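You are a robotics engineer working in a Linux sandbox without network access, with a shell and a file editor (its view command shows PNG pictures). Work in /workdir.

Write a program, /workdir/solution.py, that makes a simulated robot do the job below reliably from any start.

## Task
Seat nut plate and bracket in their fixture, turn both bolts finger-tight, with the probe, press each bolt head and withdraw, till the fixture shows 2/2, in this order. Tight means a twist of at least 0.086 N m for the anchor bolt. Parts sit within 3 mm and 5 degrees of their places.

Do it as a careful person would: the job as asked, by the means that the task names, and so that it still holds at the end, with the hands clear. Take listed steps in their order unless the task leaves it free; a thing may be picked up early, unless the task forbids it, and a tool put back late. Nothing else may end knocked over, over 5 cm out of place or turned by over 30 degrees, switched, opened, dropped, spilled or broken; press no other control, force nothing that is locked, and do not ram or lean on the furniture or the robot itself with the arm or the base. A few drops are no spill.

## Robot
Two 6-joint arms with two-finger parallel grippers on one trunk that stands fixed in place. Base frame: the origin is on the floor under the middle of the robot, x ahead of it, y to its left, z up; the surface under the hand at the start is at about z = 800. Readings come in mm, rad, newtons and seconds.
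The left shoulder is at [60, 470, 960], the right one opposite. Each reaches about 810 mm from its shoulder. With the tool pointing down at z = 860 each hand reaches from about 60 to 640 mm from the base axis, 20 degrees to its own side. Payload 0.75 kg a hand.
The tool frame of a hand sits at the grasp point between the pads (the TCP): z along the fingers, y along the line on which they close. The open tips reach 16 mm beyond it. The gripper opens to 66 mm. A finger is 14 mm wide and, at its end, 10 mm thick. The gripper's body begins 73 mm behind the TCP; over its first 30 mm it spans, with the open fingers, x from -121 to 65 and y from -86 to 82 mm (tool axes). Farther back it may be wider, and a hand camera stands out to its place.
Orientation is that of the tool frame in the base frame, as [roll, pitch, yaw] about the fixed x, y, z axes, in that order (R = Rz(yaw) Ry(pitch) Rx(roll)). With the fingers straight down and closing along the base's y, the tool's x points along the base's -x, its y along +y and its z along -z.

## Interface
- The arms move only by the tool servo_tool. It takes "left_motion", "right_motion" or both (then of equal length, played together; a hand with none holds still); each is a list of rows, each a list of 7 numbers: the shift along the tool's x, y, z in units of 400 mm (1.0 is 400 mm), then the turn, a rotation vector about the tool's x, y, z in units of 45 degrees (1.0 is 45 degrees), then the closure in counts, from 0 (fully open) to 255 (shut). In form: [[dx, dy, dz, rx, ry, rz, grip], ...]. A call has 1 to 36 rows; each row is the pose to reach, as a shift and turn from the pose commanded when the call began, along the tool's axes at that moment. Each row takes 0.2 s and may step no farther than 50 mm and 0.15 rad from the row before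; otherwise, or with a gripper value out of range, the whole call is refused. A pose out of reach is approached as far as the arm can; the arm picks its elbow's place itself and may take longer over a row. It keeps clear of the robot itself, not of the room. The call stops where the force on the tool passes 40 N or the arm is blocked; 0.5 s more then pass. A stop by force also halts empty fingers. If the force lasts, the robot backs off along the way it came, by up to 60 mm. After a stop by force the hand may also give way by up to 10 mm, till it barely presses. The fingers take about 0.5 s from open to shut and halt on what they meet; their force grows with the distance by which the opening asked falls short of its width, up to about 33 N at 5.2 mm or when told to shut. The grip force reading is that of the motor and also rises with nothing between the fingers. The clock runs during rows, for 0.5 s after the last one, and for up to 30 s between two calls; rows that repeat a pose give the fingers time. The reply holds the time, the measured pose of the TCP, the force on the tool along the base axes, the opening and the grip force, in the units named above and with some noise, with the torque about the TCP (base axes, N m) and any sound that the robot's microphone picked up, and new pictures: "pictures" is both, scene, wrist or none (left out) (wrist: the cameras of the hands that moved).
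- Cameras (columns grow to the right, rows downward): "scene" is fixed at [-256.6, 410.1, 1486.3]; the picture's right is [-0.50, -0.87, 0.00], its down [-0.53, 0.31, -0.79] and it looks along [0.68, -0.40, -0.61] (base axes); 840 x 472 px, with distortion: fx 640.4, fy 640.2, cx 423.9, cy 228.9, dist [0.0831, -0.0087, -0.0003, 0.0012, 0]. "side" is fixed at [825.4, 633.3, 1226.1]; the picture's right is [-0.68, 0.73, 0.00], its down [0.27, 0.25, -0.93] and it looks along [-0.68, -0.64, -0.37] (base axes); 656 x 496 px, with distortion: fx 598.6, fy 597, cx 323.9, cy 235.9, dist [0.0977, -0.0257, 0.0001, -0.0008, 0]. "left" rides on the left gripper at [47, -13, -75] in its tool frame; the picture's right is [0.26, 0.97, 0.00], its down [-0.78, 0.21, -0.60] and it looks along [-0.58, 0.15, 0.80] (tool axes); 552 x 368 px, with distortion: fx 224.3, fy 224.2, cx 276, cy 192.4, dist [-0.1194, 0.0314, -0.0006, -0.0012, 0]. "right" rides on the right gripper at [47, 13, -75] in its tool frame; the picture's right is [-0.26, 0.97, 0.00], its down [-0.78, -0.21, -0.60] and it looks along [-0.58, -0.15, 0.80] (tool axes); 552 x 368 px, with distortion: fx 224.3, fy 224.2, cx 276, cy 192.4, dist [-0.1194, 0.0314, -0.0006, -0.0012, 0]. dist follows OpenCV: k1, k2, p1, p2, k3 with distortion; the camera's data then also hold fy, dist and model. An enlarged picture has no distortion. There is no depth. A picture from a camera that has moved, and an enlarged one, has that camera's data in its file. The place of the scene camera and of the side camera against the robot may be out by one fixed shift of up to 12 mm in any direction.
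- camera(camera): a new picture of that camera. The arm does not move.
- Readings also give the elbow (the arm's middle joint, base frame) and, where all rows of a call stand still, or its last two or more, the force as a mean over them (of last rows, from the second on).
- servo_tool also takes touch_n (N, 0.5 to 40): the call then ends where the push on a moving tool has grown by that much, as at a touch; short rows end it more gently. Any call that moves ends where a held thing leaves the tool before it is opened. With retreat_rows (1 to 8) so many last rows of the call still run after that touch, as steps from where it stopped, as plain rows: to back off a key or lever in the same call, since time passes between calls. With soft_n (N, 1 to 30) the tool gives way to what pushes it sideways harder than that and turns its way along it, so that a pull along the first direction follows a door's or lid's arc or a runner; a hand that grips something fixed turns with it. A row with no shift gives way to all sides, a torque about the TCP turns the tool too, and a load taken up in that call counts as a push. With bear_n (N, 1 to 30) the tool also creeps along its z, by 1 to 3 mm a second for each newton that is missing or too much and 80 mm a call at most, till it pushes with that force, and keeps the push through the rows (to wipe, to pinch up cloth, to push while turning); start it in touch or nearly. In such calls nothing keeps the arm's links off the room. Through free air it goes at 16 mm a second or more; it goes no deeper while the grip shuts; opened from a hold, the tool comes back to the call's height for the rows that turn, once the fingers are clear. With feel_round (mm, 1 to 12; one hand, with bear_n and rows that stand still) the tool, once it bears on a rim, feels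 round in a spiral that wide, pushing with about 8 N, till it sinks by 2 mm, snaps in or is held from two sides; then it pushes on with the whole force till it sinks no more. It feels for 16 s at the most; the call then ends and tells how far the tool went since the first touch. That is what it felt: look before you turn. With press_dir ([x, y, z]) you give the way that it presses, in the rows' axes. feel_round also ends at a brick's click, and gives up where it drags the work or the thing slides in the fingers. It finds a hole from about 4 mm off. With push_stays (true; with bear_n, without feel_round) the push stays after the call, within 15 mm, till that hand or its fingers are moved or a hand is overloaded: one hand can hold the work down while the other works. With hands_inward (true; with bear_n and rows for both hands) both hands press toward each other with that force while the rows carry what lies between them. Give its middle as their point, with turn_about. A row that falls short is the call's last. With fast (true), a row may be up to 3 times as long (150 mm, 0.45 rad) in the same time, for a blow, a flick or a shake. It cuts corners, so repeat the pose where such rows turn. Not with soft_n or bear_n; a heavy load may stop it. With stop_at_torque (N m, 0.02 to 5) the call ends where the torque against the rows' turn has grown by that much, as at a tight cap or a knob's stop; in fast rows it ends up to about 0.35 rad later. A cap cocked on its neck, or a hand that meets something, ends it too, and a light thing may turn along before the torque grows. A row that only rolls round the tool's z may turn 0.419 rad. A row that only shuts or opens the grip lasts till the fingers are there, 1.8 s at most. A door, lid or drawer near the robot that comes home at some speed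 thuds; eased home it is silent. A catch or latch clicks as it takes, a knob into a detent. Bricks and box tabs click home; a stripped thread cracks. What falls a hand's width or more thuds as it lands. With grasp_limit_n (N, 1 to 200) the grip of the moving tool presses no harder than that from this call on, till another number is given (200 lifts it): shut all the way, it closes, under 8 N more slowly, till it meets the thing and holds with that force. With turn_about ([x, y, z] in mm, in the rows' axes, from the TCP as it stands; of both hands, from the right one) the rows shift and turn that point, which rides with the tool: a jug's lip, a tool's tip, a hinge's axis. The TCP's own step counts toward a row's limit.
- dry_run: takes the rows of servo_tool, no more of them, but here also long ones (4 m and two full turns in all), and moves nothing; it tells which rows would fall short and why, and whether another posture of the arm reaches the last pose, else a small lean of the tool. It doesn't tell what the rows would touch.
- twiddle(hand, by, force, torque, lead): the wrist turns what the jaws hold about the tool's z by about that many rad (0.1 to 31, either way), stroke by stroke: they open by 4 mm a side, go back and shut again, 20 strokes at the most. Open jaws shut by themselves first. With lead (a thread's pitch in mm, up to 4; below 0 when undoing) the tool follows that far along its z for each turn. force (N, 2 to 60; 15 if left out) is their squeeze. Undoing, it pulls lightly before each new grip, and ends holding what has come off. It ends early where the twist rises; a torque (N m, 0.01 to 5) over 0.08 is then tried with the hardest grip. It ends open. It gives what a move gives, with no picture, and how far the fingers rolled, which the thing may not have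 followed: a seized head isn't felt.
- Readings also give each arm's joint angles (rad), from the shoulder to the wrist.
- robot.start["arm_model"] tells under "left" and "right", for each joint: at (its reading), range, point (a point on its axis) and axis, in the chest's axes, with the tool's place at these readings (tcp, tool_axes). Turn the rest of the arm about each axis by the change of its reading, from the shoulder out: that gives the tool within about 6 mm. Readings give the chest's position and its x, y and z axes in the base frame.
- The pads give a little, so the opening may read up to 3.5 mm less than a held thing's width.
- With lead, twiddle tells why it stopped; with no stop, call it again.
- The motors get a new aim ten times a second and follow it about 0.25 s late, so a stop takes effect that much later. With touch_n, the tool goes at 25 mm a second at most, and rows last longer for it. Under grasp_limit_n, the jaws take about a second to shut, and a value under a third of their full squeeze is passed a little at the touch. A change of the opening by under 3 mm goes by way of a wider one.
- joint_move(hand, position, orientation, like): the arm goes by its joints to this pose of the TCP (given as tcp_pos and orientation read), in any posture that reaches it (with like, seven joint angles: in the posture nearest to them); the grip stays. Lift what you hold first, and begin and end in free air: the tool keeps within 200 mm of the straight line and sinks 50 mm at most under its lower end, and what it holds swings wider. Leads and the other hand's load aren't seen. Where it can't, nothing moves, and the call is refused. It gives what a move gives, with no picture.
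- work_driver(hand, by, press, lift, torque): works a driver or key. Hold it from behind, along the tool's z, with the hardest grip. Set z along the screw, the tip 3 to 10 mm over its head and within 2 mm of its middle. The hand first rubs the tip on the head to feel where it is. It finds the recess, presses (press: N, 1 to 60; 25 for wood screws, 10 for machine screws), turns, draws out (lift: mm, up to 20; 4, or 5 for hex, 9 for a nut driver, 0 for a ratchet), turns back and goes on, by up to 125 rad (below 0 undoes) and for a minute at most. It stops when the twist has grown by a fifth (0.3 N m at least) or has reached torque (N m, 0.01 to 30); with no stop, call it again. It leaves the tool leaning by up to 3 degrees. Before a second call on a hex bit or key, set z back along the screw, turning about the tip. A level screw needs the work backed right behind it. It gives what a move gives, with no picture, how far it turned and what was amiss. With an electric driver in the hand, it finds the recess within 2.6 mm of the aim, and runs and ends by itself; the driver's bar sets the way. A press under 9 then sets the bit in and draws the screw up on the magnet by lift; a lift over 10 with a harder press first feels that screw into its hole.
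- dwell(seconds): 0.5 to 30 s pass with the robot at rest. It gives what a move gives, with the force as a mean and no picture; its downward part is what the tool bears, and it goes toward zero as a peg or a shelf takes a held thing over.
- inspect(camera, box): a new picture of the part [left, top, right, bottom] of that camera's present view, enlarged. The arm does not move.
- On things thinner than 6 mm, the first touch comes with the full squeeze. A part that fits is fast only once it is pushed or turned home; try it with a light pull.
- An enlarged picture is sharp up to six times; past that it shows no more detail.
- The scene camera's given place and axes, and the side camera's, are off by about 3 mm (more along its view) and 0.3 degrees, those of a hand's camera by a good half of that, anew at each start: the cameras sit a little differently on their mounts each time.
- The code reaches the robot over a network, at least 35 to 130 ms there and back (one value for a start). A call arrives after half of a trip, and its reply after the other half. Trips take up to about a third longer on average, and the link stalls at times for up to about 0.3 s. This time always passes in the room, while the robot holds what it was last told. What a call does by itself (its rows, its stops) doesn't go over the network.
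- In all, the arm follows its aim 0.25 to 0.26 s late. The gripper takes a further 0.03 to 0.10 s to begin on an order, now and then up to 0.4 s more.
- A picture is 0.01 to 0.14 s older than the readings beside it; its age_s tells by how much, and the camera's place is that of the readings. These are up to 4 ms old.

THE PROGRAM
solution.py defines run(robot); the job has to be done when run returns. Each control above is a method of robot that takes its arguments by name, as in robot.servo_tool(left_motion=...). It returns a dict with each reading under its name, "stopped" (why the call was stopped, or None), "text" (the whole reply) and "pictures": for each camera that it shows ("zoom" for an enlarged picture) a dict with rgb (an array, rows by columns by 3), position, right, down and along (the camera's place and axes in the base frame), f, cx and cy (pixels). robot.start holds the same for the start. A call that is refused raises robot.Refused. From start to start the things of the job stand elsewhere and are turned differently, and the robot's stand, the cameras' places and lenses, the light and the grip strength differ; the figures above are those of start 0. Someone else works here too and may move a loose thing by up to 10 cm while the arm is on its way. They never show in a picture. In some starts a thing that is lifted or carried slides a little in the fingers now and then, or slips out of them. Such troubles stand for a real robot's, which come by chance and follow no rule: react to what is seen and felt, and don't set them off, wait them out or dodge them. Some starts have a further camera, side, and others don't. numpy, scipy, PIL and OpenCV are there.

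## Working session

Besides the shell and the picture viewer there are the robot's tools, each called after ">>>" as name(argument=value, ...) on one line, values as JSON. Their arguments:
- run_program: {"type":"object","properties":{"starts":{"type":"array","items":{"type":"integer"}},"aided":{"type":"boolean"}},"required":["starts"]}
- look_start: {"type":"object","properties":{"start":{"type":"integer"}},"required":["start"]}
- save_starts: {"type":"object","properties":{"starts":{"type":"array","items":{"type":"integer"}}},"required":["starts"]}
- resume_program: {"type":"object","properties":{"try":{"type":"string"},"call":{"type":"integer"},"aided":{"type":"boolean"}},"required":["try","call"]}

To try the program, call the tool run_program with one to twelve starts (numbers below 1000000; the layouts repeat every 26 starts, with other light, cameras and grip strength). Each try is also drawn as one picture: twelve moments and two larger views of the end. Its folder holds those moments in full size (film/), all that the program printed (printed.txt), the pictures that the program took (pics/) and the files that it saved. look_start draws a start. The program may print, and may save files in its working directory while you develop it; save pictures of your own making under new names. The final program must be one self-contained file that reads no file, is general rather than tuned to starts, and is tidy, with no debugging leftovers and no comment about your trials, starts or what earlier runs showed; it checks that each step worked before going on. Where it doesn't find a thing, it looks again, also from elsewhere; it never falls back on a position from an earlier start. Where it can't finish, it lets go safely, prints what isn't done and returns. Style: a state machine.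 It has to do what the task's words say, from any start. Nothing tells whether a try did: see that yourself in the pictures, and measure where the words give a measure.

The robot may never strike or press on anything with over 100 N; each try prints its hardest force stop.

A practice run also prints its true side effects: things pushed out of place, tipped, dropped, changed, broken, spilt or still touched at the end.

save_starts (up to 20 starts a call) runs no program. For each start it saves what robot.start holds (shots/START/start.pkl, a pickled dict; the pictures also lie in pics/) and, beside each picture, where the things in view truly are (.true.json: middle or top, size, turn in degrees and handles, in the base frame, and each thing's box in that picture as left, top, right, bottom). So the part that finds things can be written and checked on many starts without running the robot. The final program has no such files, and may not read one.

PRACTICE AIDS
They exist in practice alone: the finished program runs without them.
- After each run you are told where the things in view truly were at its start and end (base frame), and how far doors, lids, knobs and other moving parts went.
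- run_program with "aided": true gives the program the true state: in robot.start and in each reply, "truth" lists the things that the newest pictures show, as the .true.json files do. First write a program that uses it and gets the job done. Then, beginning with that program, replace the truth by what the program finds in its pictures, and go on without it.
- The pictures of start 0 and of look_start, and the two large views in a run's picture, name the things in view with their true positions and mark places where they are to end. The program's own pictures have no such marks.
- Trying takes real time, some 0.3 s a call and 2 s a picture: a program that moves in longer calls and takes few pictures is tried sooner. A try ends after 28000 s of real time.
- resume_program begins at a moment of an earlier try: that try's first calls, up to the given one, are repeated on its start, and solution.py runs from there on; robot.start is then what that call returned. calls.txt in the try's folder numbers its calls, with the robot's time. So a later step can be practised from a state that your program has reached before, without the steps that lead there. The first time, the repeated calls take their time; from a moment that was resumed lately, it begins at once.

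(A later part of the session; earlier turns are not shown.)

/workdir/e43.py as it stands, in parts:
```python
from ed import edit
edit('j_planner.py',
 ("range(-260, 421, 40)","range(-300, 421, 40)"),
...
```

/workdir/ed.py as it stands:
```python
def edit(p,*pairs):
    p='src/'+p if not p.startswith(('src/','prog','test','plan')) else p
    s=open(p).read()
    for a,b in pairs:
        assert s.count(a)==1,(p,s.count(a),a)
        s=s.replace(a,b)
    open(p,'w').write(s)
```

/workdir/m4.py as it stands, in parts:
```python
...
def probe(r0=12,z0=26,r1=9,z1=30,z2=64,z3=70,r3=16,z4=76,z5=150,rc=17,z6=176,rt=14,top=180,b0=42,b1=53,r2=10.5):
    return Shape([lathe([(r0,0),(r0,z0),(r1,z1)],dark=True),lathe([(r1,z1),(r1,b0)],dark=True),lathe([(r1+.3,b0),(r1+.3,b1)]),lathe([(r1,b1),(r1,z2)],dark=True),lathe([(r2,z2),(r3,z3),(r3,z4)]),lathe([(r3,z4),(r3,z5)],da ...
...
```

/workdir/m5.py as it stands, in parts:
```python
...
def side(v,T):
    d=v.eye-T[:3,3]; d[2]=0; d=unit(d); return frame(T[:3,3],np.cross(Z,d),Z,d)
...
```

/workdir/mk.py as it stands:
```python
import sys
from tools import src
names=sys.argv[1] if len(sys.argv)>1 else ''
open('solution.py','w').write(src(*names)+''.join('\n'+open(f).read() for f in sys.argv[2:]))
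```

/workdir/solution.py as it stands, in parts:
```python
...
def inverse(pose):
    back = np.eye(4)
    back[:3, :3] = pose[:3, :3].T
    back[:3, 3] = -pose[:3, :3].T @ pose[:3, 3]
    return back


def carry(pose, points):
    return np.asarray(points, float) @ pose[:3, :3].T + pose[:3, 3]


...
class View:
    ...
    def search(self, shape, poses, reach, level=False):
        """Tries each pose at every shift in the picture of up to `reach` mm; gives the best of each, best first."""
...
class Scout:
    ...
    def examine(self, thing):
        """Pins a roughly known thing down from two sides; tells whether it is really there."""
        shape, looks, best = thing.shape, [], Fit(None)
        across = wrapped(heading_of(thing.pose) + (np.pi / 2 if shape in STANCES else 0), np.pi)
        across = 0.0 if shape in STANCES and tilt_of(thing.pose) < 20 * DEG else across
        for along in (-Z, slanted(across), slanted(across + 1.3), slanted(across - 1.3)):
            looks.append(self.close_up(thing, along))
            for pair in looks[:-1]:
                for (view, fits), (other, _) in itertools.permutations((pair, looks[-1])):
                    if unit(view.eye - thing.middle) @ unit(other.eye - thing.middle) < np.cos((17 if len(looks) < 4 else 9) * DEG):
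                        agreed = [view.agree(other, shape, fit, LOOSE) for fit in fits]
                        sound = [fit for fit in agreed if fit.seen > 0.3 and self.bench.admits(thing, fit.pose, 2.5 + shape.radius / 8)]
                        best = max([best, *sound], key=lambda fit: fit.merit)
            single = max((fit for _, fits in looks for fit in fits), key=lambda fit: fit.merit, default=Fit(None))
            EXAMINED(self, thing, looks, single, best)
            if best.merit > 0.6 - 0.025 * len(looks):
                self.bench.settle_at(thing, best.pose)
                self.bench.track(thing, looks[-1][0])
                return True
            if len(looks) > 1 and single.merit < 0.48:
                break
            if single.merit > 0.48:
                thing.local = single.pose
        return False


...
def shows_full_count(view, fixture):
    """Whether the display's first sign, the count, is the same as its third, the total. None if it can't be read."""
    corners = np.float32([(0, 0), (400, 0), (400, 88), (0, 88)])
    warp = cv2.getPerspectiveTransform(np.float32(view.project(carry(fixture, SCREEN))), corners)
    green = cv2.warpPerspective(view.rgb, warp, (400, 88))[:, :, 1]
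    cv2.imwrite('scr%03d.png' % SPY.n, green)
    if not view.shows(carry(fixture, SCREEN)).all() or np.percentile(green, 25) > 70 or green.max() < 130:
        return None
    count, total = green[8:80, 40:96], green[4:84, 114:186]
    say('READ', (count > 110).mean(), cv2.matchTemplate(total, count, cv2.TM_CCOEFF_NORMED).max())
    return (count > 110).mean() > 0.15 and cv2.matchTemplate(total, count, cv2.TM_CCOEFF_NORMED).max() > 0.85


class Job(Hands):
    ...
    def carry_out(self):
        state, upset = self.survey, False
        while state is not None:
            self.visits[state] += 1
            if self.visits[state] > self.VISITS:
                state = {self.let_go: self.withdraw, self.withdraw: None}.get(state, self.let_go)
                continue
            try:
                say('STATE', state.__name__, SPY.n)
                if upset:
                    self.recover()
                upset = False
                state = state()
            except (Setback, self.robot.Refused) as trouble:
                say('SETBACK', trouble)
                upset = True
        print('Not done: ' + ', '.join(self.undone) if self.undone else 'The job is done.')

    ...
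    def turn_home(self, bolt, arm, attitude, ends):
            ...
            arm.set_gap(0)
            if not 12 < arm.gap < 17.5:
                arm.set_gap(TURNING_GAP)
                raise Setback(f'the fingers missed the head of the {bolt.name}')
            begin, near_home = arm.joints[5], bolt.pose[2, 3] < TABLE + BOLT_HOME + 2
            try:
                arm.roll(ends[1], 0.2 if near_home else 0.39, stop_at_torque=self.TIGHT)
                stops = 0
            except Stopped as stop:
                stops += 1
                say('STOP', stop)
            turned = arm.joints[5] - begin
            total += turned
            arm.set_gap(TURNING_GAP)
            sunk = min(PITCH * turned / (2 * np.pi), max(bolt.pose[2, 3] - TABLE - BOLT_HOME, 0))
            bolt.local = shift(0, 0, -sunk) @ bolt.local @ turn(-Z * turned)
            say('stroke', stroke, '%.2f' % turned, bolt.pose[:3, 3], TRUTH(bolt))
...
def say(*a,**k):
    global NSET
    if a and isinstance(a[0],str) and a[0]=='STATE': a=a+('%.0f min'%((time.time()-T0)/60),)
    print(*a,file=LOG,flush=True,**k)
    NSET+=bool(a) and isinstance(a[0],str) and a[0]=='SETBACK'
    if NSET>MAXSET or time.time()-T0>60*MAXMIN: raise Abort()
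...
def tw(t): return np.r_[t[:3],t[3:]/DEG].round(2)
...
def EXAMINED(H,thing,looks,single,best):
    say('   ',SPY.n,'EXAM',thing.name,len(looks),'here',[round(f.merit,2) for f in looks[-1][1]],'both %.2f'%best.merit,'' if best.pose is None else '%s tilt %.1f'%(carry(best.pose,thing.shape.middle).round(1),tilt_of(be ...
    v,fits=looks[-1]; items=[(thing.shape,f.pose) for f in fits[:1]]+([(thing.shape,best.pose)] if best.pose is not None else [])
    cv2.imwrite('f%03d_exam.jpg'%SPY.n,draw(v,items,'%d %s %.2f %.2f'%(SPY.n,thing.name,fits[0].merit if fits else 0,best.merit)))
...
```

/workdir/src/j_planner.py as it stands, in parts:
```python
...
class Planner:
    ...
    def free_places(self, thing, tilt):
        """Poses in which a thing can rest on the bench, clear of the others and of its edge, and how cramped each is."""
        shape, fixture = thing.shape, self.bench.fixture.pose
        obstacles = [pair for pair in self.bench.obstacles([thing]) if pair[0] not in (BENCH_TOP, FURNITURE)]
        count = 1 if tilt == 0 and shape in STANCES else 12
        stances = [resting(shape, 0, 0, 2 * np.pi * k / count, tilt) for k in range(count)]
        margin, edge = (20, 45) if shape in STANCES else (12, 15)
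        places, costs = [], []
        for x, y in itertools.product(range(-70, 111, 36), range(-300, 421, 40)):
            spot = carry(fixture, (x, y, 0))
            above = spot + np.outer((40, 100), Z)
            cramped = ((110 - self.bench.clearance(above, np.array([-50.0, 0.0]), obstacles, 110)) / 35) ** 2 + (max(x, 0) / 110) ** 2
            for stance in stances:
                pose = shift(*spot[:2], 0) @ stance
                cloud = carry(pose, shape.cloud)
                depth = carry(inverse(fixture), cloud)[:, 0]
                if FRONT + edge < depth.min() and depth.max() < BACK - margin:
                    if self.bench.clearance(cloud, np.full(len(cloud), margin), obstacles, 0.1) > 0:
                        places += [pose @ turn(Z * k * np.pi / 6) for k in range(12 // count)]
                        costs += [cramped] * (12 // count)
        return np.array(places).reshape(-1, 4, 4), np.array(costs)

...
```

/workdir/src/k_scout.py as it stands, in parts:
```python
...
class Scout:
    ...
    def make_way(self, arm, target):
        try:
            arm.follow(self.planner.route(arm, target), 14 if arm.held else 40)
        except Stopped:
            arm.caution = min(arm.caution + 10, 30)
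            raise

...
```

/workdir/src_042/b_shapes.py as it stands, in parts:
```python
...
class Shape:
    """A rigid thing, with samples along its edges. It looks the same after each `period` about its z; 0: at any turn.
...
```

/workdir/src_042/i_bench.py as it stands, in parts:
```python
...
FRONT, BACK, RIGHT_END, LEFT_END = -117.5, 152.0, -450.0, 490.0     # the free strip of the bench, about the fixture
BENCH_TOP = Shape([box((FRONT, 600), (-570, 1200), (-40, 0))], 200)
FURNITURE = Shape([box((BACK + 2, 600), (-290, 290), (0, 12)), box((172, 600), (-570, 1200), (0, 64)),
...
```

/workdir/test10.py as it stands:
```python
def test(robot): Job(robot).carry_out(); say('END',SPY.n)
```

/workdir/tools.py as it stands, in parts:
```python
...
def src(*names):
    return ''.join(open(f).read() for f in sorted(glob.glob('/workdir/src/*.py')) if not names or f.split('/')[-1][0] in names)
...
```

```bash
cd /workdir; cat > e43c.py <<'E'
from ed import edit
edit('j_planner.py',
 ("""                depth = carry(inverse(fixture), cloud)[:, 0]
                if FRONT + edge < depth.min() and depth.max() < BACK - margin:
""","""                depth, side, _ = carry(inverse(fixture), cloud).T
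                if FRONT + edge < depth.min() and depth.max() < BACK - margin and side.min() > RAG:
"""))
edit('i_bench.py',
 ("BENCH_TOP = Shape(","RAG = -322.0                                                        # nothing is put down farther to the right\nBENCH_TOP = Shape("))
E
python e43c.py
cat > final.py <<'E'
"""Builds the tidy program from src/."""
import re,sys,ast
from tools import src
HEAD='''"""Seats a nut plate and a bracket in their fixture, turns in two bolts, and has them checked with a probe.

The things are found by fitting their outlines in the pictures of the hands' cameras. One Kalman filter holds their
poses together with the errors of the arms and the cameras, a planner picks the grips and the ways, and the state
machine `Job`, at the end of this file, does and checks one step after the other.
"""
'''
out=[]
for line in src().split('\n'):
    s=line.strip()
    if s.startswith("say('SETBACK'"): out.append(line[:len(line)-len(s)]+"print(f'Setback in {state.__name__}: {trouble}')"); continue
    if s.startswith(('say(','EXAMINED(','cv2.imwrite(')): continue
    out.append(line.replace('except Stopped as stop:','except Stopped:'))
text=HEAD+'\n'.join(out).rstrip('\n')+'\n'
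ast.parse(text)
for w in ('say(','SPY','TRUTH','tw(','imwrite','truth','open('): assert not re.search(r'(?<![a-z_])'+re.escape(w),text),w
open(sys.argv[1] if len(sys.argv)>1 else 'solution.py','w').write(text)
L=text.split('\n'); print(len(L),'lines; over 120:',sum(len(l)>120 for l in L),'over 130:',sum(len(l)>130 for l in L),'max',max(map(len,L)))
E
python final.py /tmp/final_try.py; cat src/b_shapes.py src/e_linkage.py
```

```text
2335 lines; over 120: 85 over 130: 19 max 151


# ---------------------------------------------------------------- shapes made of convex solids

class Solid:
    """A convex solid. A dark one is darker than what surrounds it; a flat mark has no sides."""

    def __init__(self, corners, dark=False, mark=False, creases=True):
        self.corners = np.asarray(corners, float)
        self.low, self.high = self.corners.min(axis=0), self.corners.max(axis=0)
        self.dark, self.mark, self.creases = dark, mark, creases
        self.hull = ConvexHull(self.corners)
        self.planes = np.unique(self.hull.equations.round(5), axis=0)

    def distance(self, points):
        """A lower bound of each point's distance from the solid; below 0 inside it."""
        return (points @ self.planes[:, :3].T + self.planes[:, 3]).max(axis=1)

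    def hides(self, eye, points, margin=-0.15):
        at_eye = self.planes[:, :3] @ eye + self.planes[:, 3] - margin
        at_point = points @ self.planes[:, :3].T + self.planes[:, 3] - margin
        with np.errstate(divide='ignore', invalid='ignore'):
            share = at_eye / (at_eye - at_point)
        enters = np.where((at_eye > 0) & (at_point <= 0), share, 0).max(axis=1)
        leaves = np.where((at_eye <= 0) & (at_point > 0), share, 1).min(axis=1)
        return (enters < leaves) & ~((at_eye > 0) & (at_point > 0)).any(axis=1)

    def edge_samples(self, step):
        """Rows of point, tangent, the two faces' normals, length, is a crease, is dark."""
        rows, normals = [], self.hull.equations[:, :3]
        for face, others in enumerate(self.hull.neighbors):
            for other in others[others > face]:
                bend = normals[face] @ normals[other]
                a, b = self.corners[np.intersect1d(self.hull.simplices[face], self.hull.simplices[other])]
                if bend > 0.9998 or length(b - a) < 0.3:
                    continue
                count = max(1, round(length(b - a) / step))
                for share in (np.arange(count) + 0.5) / count:
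                    rows.append(np.r_[a + share * (b - a), unit(b - a), normals[face], normals[other],
                                      length(b - a) / count, self.creases and bend < 0.8, self.dark])
        return np.array(rows)


def box(x, y, z, **kind):
    return Solid(list(itertools.product(sorted(x), sorted(y), sorted(z))), **kind)


def prism(outline, z, **kind):
    return Solid([(x, y, level) for x, y in outline for level in z], **kind)


def lathe(profile, at=(0, 0), sides=28, **kind):
    """A solid of revolution from (radius, height) pairs."""
    angles = np.arange(sides) * 2 * np.pi / sides
    return Solid([(at[0] + r * np.cos(a), at[1] + r * np.sin(a), z) for r, z in profile for a in angles], **kind)


def disc(radius, z, at=(0, 0), **kind):
    return lathe([(radius, z - 0.05), (radius, z + 0.05)], at, sides=16, mark=True, **kind)


def rounded(half_x, half_y, radius):
    arc = np.linspace(0, np.pi / 2, 4)
    return [(sx * (half_x - radius + radius * np.cos(a)), sy * (half_y - radius + radius * np.sin(a)))
            for sx in (-1, 1) for sy in (-1, 1) for a in arc]


class Shape:
    """A rigid thing, with samples along its edges. It looks the same after each `period` about its z; 0: at any turn.

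    A coloured one has a tint: weights for red, green and blue that tell it from grey.
    """

    def __init__(self, solids, step, period=2 * np.pi, tint=None):
        self.solids = [solid for solid in solids if not solid.mark]
        self.corners = np.vstack([solid.corners for solid in self.solids])
        self.low, self.high = self.corners.min(axis=0), self.corners.max(axis=0)
        self.middle, self.radius = (self.low + self.high) / 2, length(self.high - self.low) / 2
        self.period, self.tint, self.grain = period, tint, float(np.clip(self.radius / 35, 0.6, 2))
        kept = []
        for solid in solids:
            rows = solid.edge_samples(step)
            point, first, second = rows[:, :3], rows[:, 6:9], rows[:, 9:12]
            others = [other for other in self.solids if other is not solid]
            if solid.mark:
                rows = rows[~self.covers(others, point + 0.3 * (first + second))]
            elif others:
                a, b, both = (self.covers(others, point + 0.2 * v) for v in (first - second, second - first, first + second))
                rows = rows[~((a | b) & ~both | a & b)]
            kept.append(rows)
        self.edges = np.vstack(kept)
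        self.cloud = self.edges[np.unique(np.round(self.edges[:, :3] / 7), axis=0, return_index=True)[1], :3]

    @staticmethod
    def covers(solids, points):
        return np.any([solid.distance(points) < 0 for solid in solids], axis=0)

    def hides(self, eye, points, margin=-0.15):
        return np.any([solid.hides(eye, points, margin) for solid in self.solids], axis=0)

    def distance(self, points):
        return np.min([solid.distance(points) for solid in self.solids], axis=0)

    def visible_edges(self, eye):
        """Points, tangents, outward directions, lengths and darkness of the edges that face the eye."""
        edges = self.edges
        sight = eye - edges[:, :3]
        first, second = (edges[:, 6:9] * sight).sum(axis=1) > 0, (edges[:, 9:12] * sight).sum(axis=1) > 0
        outline = first != second
        keep = outline | first & second & (edges[:, 13] > 0)
        keep[keep] = ~self.hides(eye, edges[keep, :3])
        edges = edges[keep]
        return edges[:, :3], edges[:, 3:6], edges[:, 6:9] + edges[:, 9:12], edges[:, 12], edges[:, 14] * outline[keep]


# ---------------------------------------------------------------- one arm's links and joints

class Linkage:
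    """Shoulder turn, shoulder lift, elbow, forearm roll, wrist bend and tool roll; the elbow points up."""
    UPPER, FORE, HAND, KINK = 305.85, 300.0, 199.7, 0.196

    def __init__(self, start, side):
        model = start['arm_model'][side]
        self.shoulder = np.round(np.add(start['chest position'], model['point'][1]))
        mirror = np.sign(model['axis'][0][2])
        self.senses = np.array([mirror, 1, 1, mirror, 1, mirror])
        self.low, self.high = np.sort(np.delete(model['range'], 2, axis=0).T * self.senses, axis=0)

    def frames(self, q):
        """For each joint a frame whose origin lies on its axis, and last the tool's."""
        steps = (turn(Z * q[0]), turn(Y * (q[1] + self.KINK)), shift(Z * self.UPPER) @ turn(Y * (q[2] - self.KINK)),
                 turn(Z * q[3]), shift(Z * self.FORE) @ turn(Y * q[4]), turn(Z * q[5]), shift(Z * self.HAND))
        return list(itertools.accumulate(steps, np.matmul, initial=shift(self.shoulder)))[1:]

    def tool(self, q):
        return self.frames(q)[-1]

    def jacobian(self, q):
        *joints, tool = self.frames(q)
        axes = np.array([joint[:3, column] for joint, column in zip(joints, (2, 1, 1, 2, 1, 2))])
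        return np.c_[np.cross(axes, [tool[:3, 3] - joint[:3, 3] for joint in joints]), axes].T

    def to_wrist(self, poses):
        return poses[..., :3, 3] - self.HAND * poses[..., :3, 2] - self.shoulder

    def spare_reach(self, poses):
        return self.UPPER + self.FORE - np.linalg.norm(self.to_wrist(poses), axis=-1)

    def solve(self, poses, spare=1.0):
        """The joint angles for poses; where one is too far, the wrist is drawn back toward the shoulder."""
        x, y, z = np.moveaxis(self.to_wrist(poses), -1, 0)
        span = np.clip(np.sqrt(x * x + y * y + z * z), 50, self.UPPER + self.FORE - spare)
        bend = np.arccos((span ** 2 - self.UPPER ** 2 - self.FORE ** 2) / (2 * self.UPPER * self.FORE))
        heading = np.arctan2(y, x)
        lift = np.arctan2(np.hypot(x, y), z) - np.arctan2(self.FORE * np.sin(bend), self.UPPER + self.FORE * np.cos(bend))
        (cos_h, cos_p), (sin_h, sin_p) = np.cos([heading, lift + bend]), np.sin([heading, lift + bend])
        rows = np.moveaxis(poses[..., :3, :3], (-2, -1), (0, 1))
        outward = cos_h * rows[0] + sin_h * rows[1]
        forearm = sin_p * outward + cos_p * rows[2]
        roll = np.arctan2(cos_h * rows[1, 2] - sin_h * rows[0, 2], cos_p * outward[2] - sin_p * rows[2, 2])
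        return np.stack([heading, lift - self.KINK, bend + self.KINK, roll, np.arccos(np.clip(forearm[2], -1, 1)),
                         np.arctan2(forearm[1], -forearm[0])], axis=-1)

    @staticmethod
    def spare_bend(q):
        """How far the wrist is from its straight position, and from the far side of that, where the forearm flips over."""
        return q[..., 4] * (np.cos(q[..., 3]) + np.abs(np.sin(q[..., 3]))) - 0.3

    def eased(self, q):
        """The same joint angles, but short of the joints' ends, and with the wrist bent a little more if it has to be."""
        along, across = q[4] * np.cos(q[3]) - min(self.spare_bend(q), 0), q[4] * np.sin(q[3])
        roll = np.arctan2(across, along)
        inner = np.clip(np.r_[q[:3], roll, np.hypot(along, across)], self.low[:5] + 0.13, self.high[:5] - 0.13)
        return np.r_[inner, wrapped(q[5] + q[3] - roll)]
```

```bash
cd /workdir; cat src/d_view.py
```

```text
# ---------------------------------------------------------------- pictures and fitting shapes to them

class Fit:
    """A pose found in a picture, how much of the shape's outline supports it, and how well it is pinned down."""

    def __init__(self, pose, support=0.0, seen=0.0, information=np.zeros((6, 6)), outline=0.0):
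        self.pose, self.support, self.seen, self.information = pose, support, seen, information
        self.evidence = (support - 0.3) * outline

    @property
    def merit(self):
        return self.support - 0.3 * max(0.7 - self.seen, 0)


class View:
    """An undistorted picture, its camera's pose, and what is known to block its sight."""

    def __init__(self, picture, camera=None):
        self.rgb = np.ascontiguousarray(picture['rgb'])
        self.f, self.centre = picture['f'], np.array([picture['cx'], picture['cy']])
        self.size = np.array(self.rgb.shape[1::-1])
        self.camera = self.given_camera(picture) if camera is None else camera
        self.blockers, self.source, self.mask = [], None, None
        self._slopes, self._responses = {}, {}

    @staticmethod
    def given_camera(picture):
        camera = frame(picture['position'], picture['right'], picture['down'], picture['along'])
        return shift(camera[:3, 3]) @ turn(rotation_vector(camera))

    @property
    def eye(self):
        return self.camera[:3, 3]

    def project(self, points):
        local = carry(inverse(self.camera), points)
        return self.centre + self.f * local[..., :2] / np.maximum(local[..., 2:], 1e-3)

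    def ray(self, pixel):
        flat = (np.asarray(pixel, float) - self.centre) / self.f
        return np.concatenate([flat, np.ones_like(flat[..., :1])], axis=-1) @ self.camera[:3, :3].T

    def on_level(self, pixel, z):
        ray = self.ray(pixel)
        return self.eye + ray * (z - self.eye[2]) / ray[..., 2:]

    def scale(self, point):
        """Pixels to the millimetre at a point."""
        return self.f / max((point - self.eye) @ self.camera[:3, 2], 10.0)

    def shows(self, points, border=2):
        points = np.atleast_2d(points)
        pixels = self.project(points)
        shown = ((pixels > border) & (pixels < self.size - 1 - border)).all(axis=1)
        for shape, pose, margin in self.blockers:
            back = inverse(pose)
            shown[shown] = ~shape.hides(carry(back, self.eye), carry(back, points[shown]), margin)
        return shown

    def from_above(self, points, border, scale):
        """The bench around some points as a camera in the same place would show it if it looked straight down."""
        height = self.eye[2] - TABLE
        low, high = (points[:, :2].min(axis=0) - border - self.eye[:2]), (points[:, :2].max(axis=0) + border - self.eye[:2])
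        width, depth = ((high - low) * scale).astype(int)
        top = View(dict(rgb=np.zeros((depth, width, 3), np.uint8), f=scale * height, cx=-low[0] * scale, cy=high[1] * scale),
                   frame(self.eye, X, -Y, -Z))
        ground = top.on_level(np.dstack(np.meshgrid(np.arange(width), np.arange(depth))), TABLE)
        smooth = cv2.GaussianBlur(self.rgb, (0, 0), max(0.35 * self.scale(points.mean(axis=0)) / scale, 0.3))
        top.rgb = cv2.remap(smooth, self.project(ground).astype(np.float32), None, cv2.INTER_LINEAR,
                            borderMode=cv2.BORDER_REPLICATE)
        top.mask = np.zeros((depth, width), np.uint8)
        corners = np.array([(3, 3), (self.size[0] - 4, 3), self.size - 4, (3, self.size[1] - 4)])
        cv2.fillConvexPoly(top.mask, top.project(self.eye + self.ray(corners)).clip(-9999, 9999).astype(np.int32), 1)
        return top

    def pass_over(self, shape, pose, whole):
        """Keeps a known thing out of searches: all that it covers, or just its edges."""
        if whole:
            for solid in shape.solids:
                hull = cv2.convexHull(self.project(carry(pose, solid.corners)).clip(-9999, 9999).astype(np.int32))
                cv2.fillConvexPoly(self.mask, hull, 0)
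        for pixel in self.project(carry(pose, shape.visible_edges(carry(inverse(pose), self.eye))[0])).clip(-9999, 9999):
            cv2.circle(self.mask, pixel.astype(int).tolist(), int(2.5 * self.scale(pose[:3, 3])), 0, -1)

    def outline(self, shape, pose):
        """The shape's visible edge samples: points, pixels, outward normals, weights, darkness; and their share."""
        points, tangents, outward, lengths, dark = shape.visible_edges(carry(inverse(pose), self.eye))
        points, tangents, outward = carry(pose, points), tangents @ pose[:3, :3].T, outward @ pose[:3, :3].T
        pixels = self.project(points)
        along = self.project(points + 0.1 * tangents) - pixels
        normals = unit(along[:, ::-1] * [1, -1])
        normals *= np.where(((self.project(points + 0.1 * outward) - pixels) * normals).sum(axis=1) < 0, -1, 1)[:, None]
        weights = lengths * np.linalg.norm(np.cross(tangents, unit(points - self.eye)), axis=1)
        shown = self.shows(points)
        return (points[shown], pixels[shown], normals[shown], weights[shown], dark[shown],
                weights[shown].sum() / max(weights.sum(), 1e-9))

    def slopes(self, blur):
        if blur not in self._slopes:
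            smooth = cv2.GaussianBlur(np.sqrt(self.rgb.astype(np.float32) + 12) * 22, (0, 0), blur)
            self._slopes[blur] = [cv2.Scharr(smooth, cv2.CV_32F, *order, scale=(blur + 0.6) / 32) for order in ((1, 0), (0, 1))]
        return self._slopes[blur]

    @staticmethod
    def edge_strength(dx, dy, nx, ny):
        """How strongly the colour changes across a direction and not along it, and whether it gets lighter."""
        across, along = dx * nx + dy * ny, dx * ny - dy * nx
        strength = np.sqrt((across ** 2).mean(axis=-1)) - np.sqrt((along ** 2).mean(axis=-1))
        return np.maximum(strength, 0), across.sum(axis=-1) > 0

    def responses(self, shrink):
        """Edge maps for 16 signed directions, on a picture made smaller by `shrink`."""
        if shrink not in self._responses:
            dx, dy = (slope[::shrink, ::shrink] for slope in self.slopes(max(0.8, 0.5 * shrink)))
            rising, falling = [], []
            for angle in np.arange(8) * np.pi / 8:
                strength, lighter = self.edge_strength(dx, dy, np.float32(np.cos(angle)), np.float32(np.sin(angle)))
                strength = strength ** 2 / (strength ** 2 + 20) * (1 if self.mask is None else self.mask[::shrink, ::shrink])
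                for maps, side in ((rising, lighter), (falling, ~lighter)):
                    wide = cv2.dilate(strength * side, np.ones((3, 3), np.uint8))
                    maps.append(0.5 * (wide + strength * side))
            self._responses[shrink] = rising + falling
        return self._responses[shrink]

    def search(self, shape, poses, reach, level=False):
        """Tries each pose at every shift in the picture of up to `reach` mm; gives the best of each, best first."""
        scale = self.scale(carry(poses[0], shape.middle))
        shrink = int(np.clip(round(shape.grain * scale), 1, 8))
        radius = int(min(reach * scale, self.size.max()) / shrink) + 1
        signed = [np.pad(m, radius + 1) for m in self.responses(shrink)]
        either = [np.maximum(a, b) for a, b in zip(signed[:8], signed[8:])] * 2
        found, width = [], 2 * radius + 1
        for pose in poses:
            _, pixels, normals, weights, dark, share = self.outline(shape, pose)
            if len(pixels) < 8:
                continue
            total = np.zeros((width, width), np.float32)
            bins = np.round(np.arctan2(normals[:, 1], normals[:, 0]) * 8 / np.pi).astype(int) % 16
            for (u, v), index, weight, is_dark in zip(np.round(pixels / shrink).astype(int) + 1, bins, weights, dark):
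                total += (signed if is_dark else either)[index][v:v + width, u:u + width] * np.float32(weight)
            _, best, _, place = cv2.minMaxLoc(total)
            middle = carry(pose, shape.middle)
            pixel = self.project(middle) + (np.array(place) - radius) * shrink
            moved = self.on_level(pixel, middle[2]) if level else self.eye + unit(self.ray(pixel)) * length(middle - self.eye)
            found.append(Fit(shift(moved - middle) @ pose, best / weights.sum(), share))
        return sorted(found, key=lambda fit: -fit.support)

    def edges_near(self, pixels, normals, dark, reach):
        """The edges within `reach` pixels of each sample, along its normal: their offsets and strengths."""
        blur = 0.8 if reach < 8 else 1.3
        steps = np.arange(-np.ceil(reach) - 1, np.ceil(reach) + 1.5)
        grid = (pixels[:, None] + normals[:, None] * steps[:, None]).astype(np.float32)
        dx, dy = (cv2.remap(slope, grid, None, cv2.INTER_LINEAR) for slope in self.slopes(blur))
        strength, lighter = self.edge_strength(dx, dy, normals[:, 0, None, None], normals[:, 1, None, None])
        strength = strength * (lighter | (dark[:, None] == 0))
        before, here, after = strength[:, :-2], strength[:, 1:-1], strength[:, 2:]
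        offsets = steps[1:-1] + 0.5 * (after - before) / np.maximum(2 * here - before - after, 1e-6)
        peak = (here >= before) & (here > after)
        return np.where(peak, offsets, 0), np.where(peak, here, 0)

    def refine(self, shape, pose, expected, doubt, reach=2.5):
        """Pulls a pose onto the edges within `reach` mm, held to the expected pose as far as its covariance says."""
        scale = self.scale(carry(pose, shape.middle))
        prior, tight = np.linalg.inv(doubt), max(0.8, 0.2 * scale)
        for width in np.geomspace(max(reach * scale / 1.5, tight), tight, 5):
            points, pixels, normals, weights, dark, share = self.outline(shape, pose)
            if len(points) < 8:
                return Fit(pose)
            offsets, strengths = self.edges_near(pixels, normals, dark, 2.5 * width)
            sure = strengths ** 2 / (strengths ** 2 + 12)
            local = carry(inverse(self.camera), points)
            pull = np.c_[normals, -(normals * local[:, :2]).sum(axis=1) / local[:, 2]] * self.f / local[:, 2:]
            pull = pull @ self.camera[:3, :3].T
            jacobian = np.c_[pull, np.cross(points - pose[:3, 3], pull)]
            twist, error = np.zeros(6), twist_between(expected, pose)
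            for _ in range(5):
                near = np.exp(-0.5 * ((offsets - (jacobian @ twist)[:, None]) / width) ** 2)
                votes = sure * (strengths + 10) / 20 * near
                trust = votes.sum(axis=1) / (votes.sum(axis=1) + 0.15)
                target = (votes * offsets).sum(axis=1) / (votes.sum(axis=1) + 1e-9)
                weight = trust * weights / weights.sum() * min(60, weights.sum() * scale / 8) / width ** 2
                information = jacobian.T @ (jacobian * weight[:, None])
                twist = np.linalg.solve(information + prior, jacobian.T @ (weight * target) - prior @ error)
            pose = nudged(pose, twist)
        near = np.exp(-0.5 * ((offsets - (jacobian @ twist)[:, None]) / (1.3 * width)) ** 2)
        support = float((sure * near).max(axis=1) @ weights / weights.sum())
        return Fit(pose, support * (0.7 if self.lacks_tint(shape, pose) else 1), share, information, weights.sum())

    def lacks_tint(self, shape, pose):
        points = carry(pose, shape.middle + np.outer(np.linspace(-0.85, 0.85, 15) * shape.high[1], Y))
        columns, rows = self.project(points[self.shows(points)]).astype(int).T
        colours = self.rgb[rows, columns] + 1.0
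        return shape.tint is not None and len(rows) > 2 and np.median(colours @ shape.tint / colours.max(axis=1)) < 0.15

    def vagueness(self, shape, pose):
        """The doubt that any one picture leaves: mostly in the distance, which it tells only by a thing's size."""
        ray = carry(pose, shape.middle) - self.eye
        doubt = spread(0.06 + length(ray) / 1500, 0.2)
        doubt[:3, :3] += np.outer(ray, ray) * (0.004 ** 2 + (0.25 / shape.radius) ** 2)
        return doubt

    def locate(self, shape, expected, doubt):
        """The best fit of a shape within its doubt: straight from the expected pose, or after a search around it."""
        ray = unit(carry(expected, shape.middle) - self.eye)
        about_middle = cross_matrix(ray) @ lever(expected[:3, :3] @ shape.middle)[:3]
        sigma = np.sqrt(np.diag(about_middle @ doubt @ about_middle.T))
        axis = expected[:3, 2]
        spin = min(2.5 * np.sqrt(axis @ doubt[3:, 3:] @ axis), shape.period / 2)
        reach = 3 * sigma.max()
        fits = [self.refine(shape, expected, expected, doubt, np.clip(reach / 2, 1.2, 3))]
        if reach > 2.5 or spin * shape.radius > 2.5:
            count = int(spin * shape.radius / 3)
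            turned = [expected @ turn(Z * angle) for angle in np.arange(-count, count + 1) * spin / (count + 0.5)]
            rough = self.search(shape, turned, reach + 1)
            fits += [self.refine(shape, fit.pose, expected, doubt, 2.4 * shape.grain) for fit in rough[:2]]

        def merit(fit):
            twist = twist_between(expected, fit.pose)
            return fit.support - 0.002 * twist @ np.linalg.solve(doubt, twist)
        best = max(fits, key=merit)
        return self.refine(shape, best.pose, expected, doubt, 1.2) if merit(best) > 0.8 * best.support else Fit(expected)

    def agree(self, other, shape, fit, doubt):
        """Takes a fit in this picture to another picture and back; gives the pose and support that both bear out."""
        def left_by(view, found):
            return np.linalg.inv(np.linalg.inv(doubt) + found.information) + view.vagueness(shape, found.pose) + spread(0.6, 0.3)
        there = other.locate(shape, fit.pose, left_by(self, fit) + other.vagueness(shape, fit.pose))
        back = self.refine(shape, there.pose, there.pose, left_by(other, there) + self.vagueness(shape, there.pose), 1.5)
        share = left_by(other, there) @ np.linalg.inv(left_by(other, there) + left_by(self, back))
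        support = min(there.support, back.support) * 0.6 + max(there.support, back.support) * 0.4
        return Fit(nudged(there.pose, share @ twist_between(there.pose, back.pose)), support, (there.seen + back.seen) / 2)
```

```bash
cd /workdir; python mk.py abcdefghijklm prog.py test10.py; python -c "import ast;ast.parse(open('solution.py').read())"; cp -r src src_043
```

```text
(no output)
```

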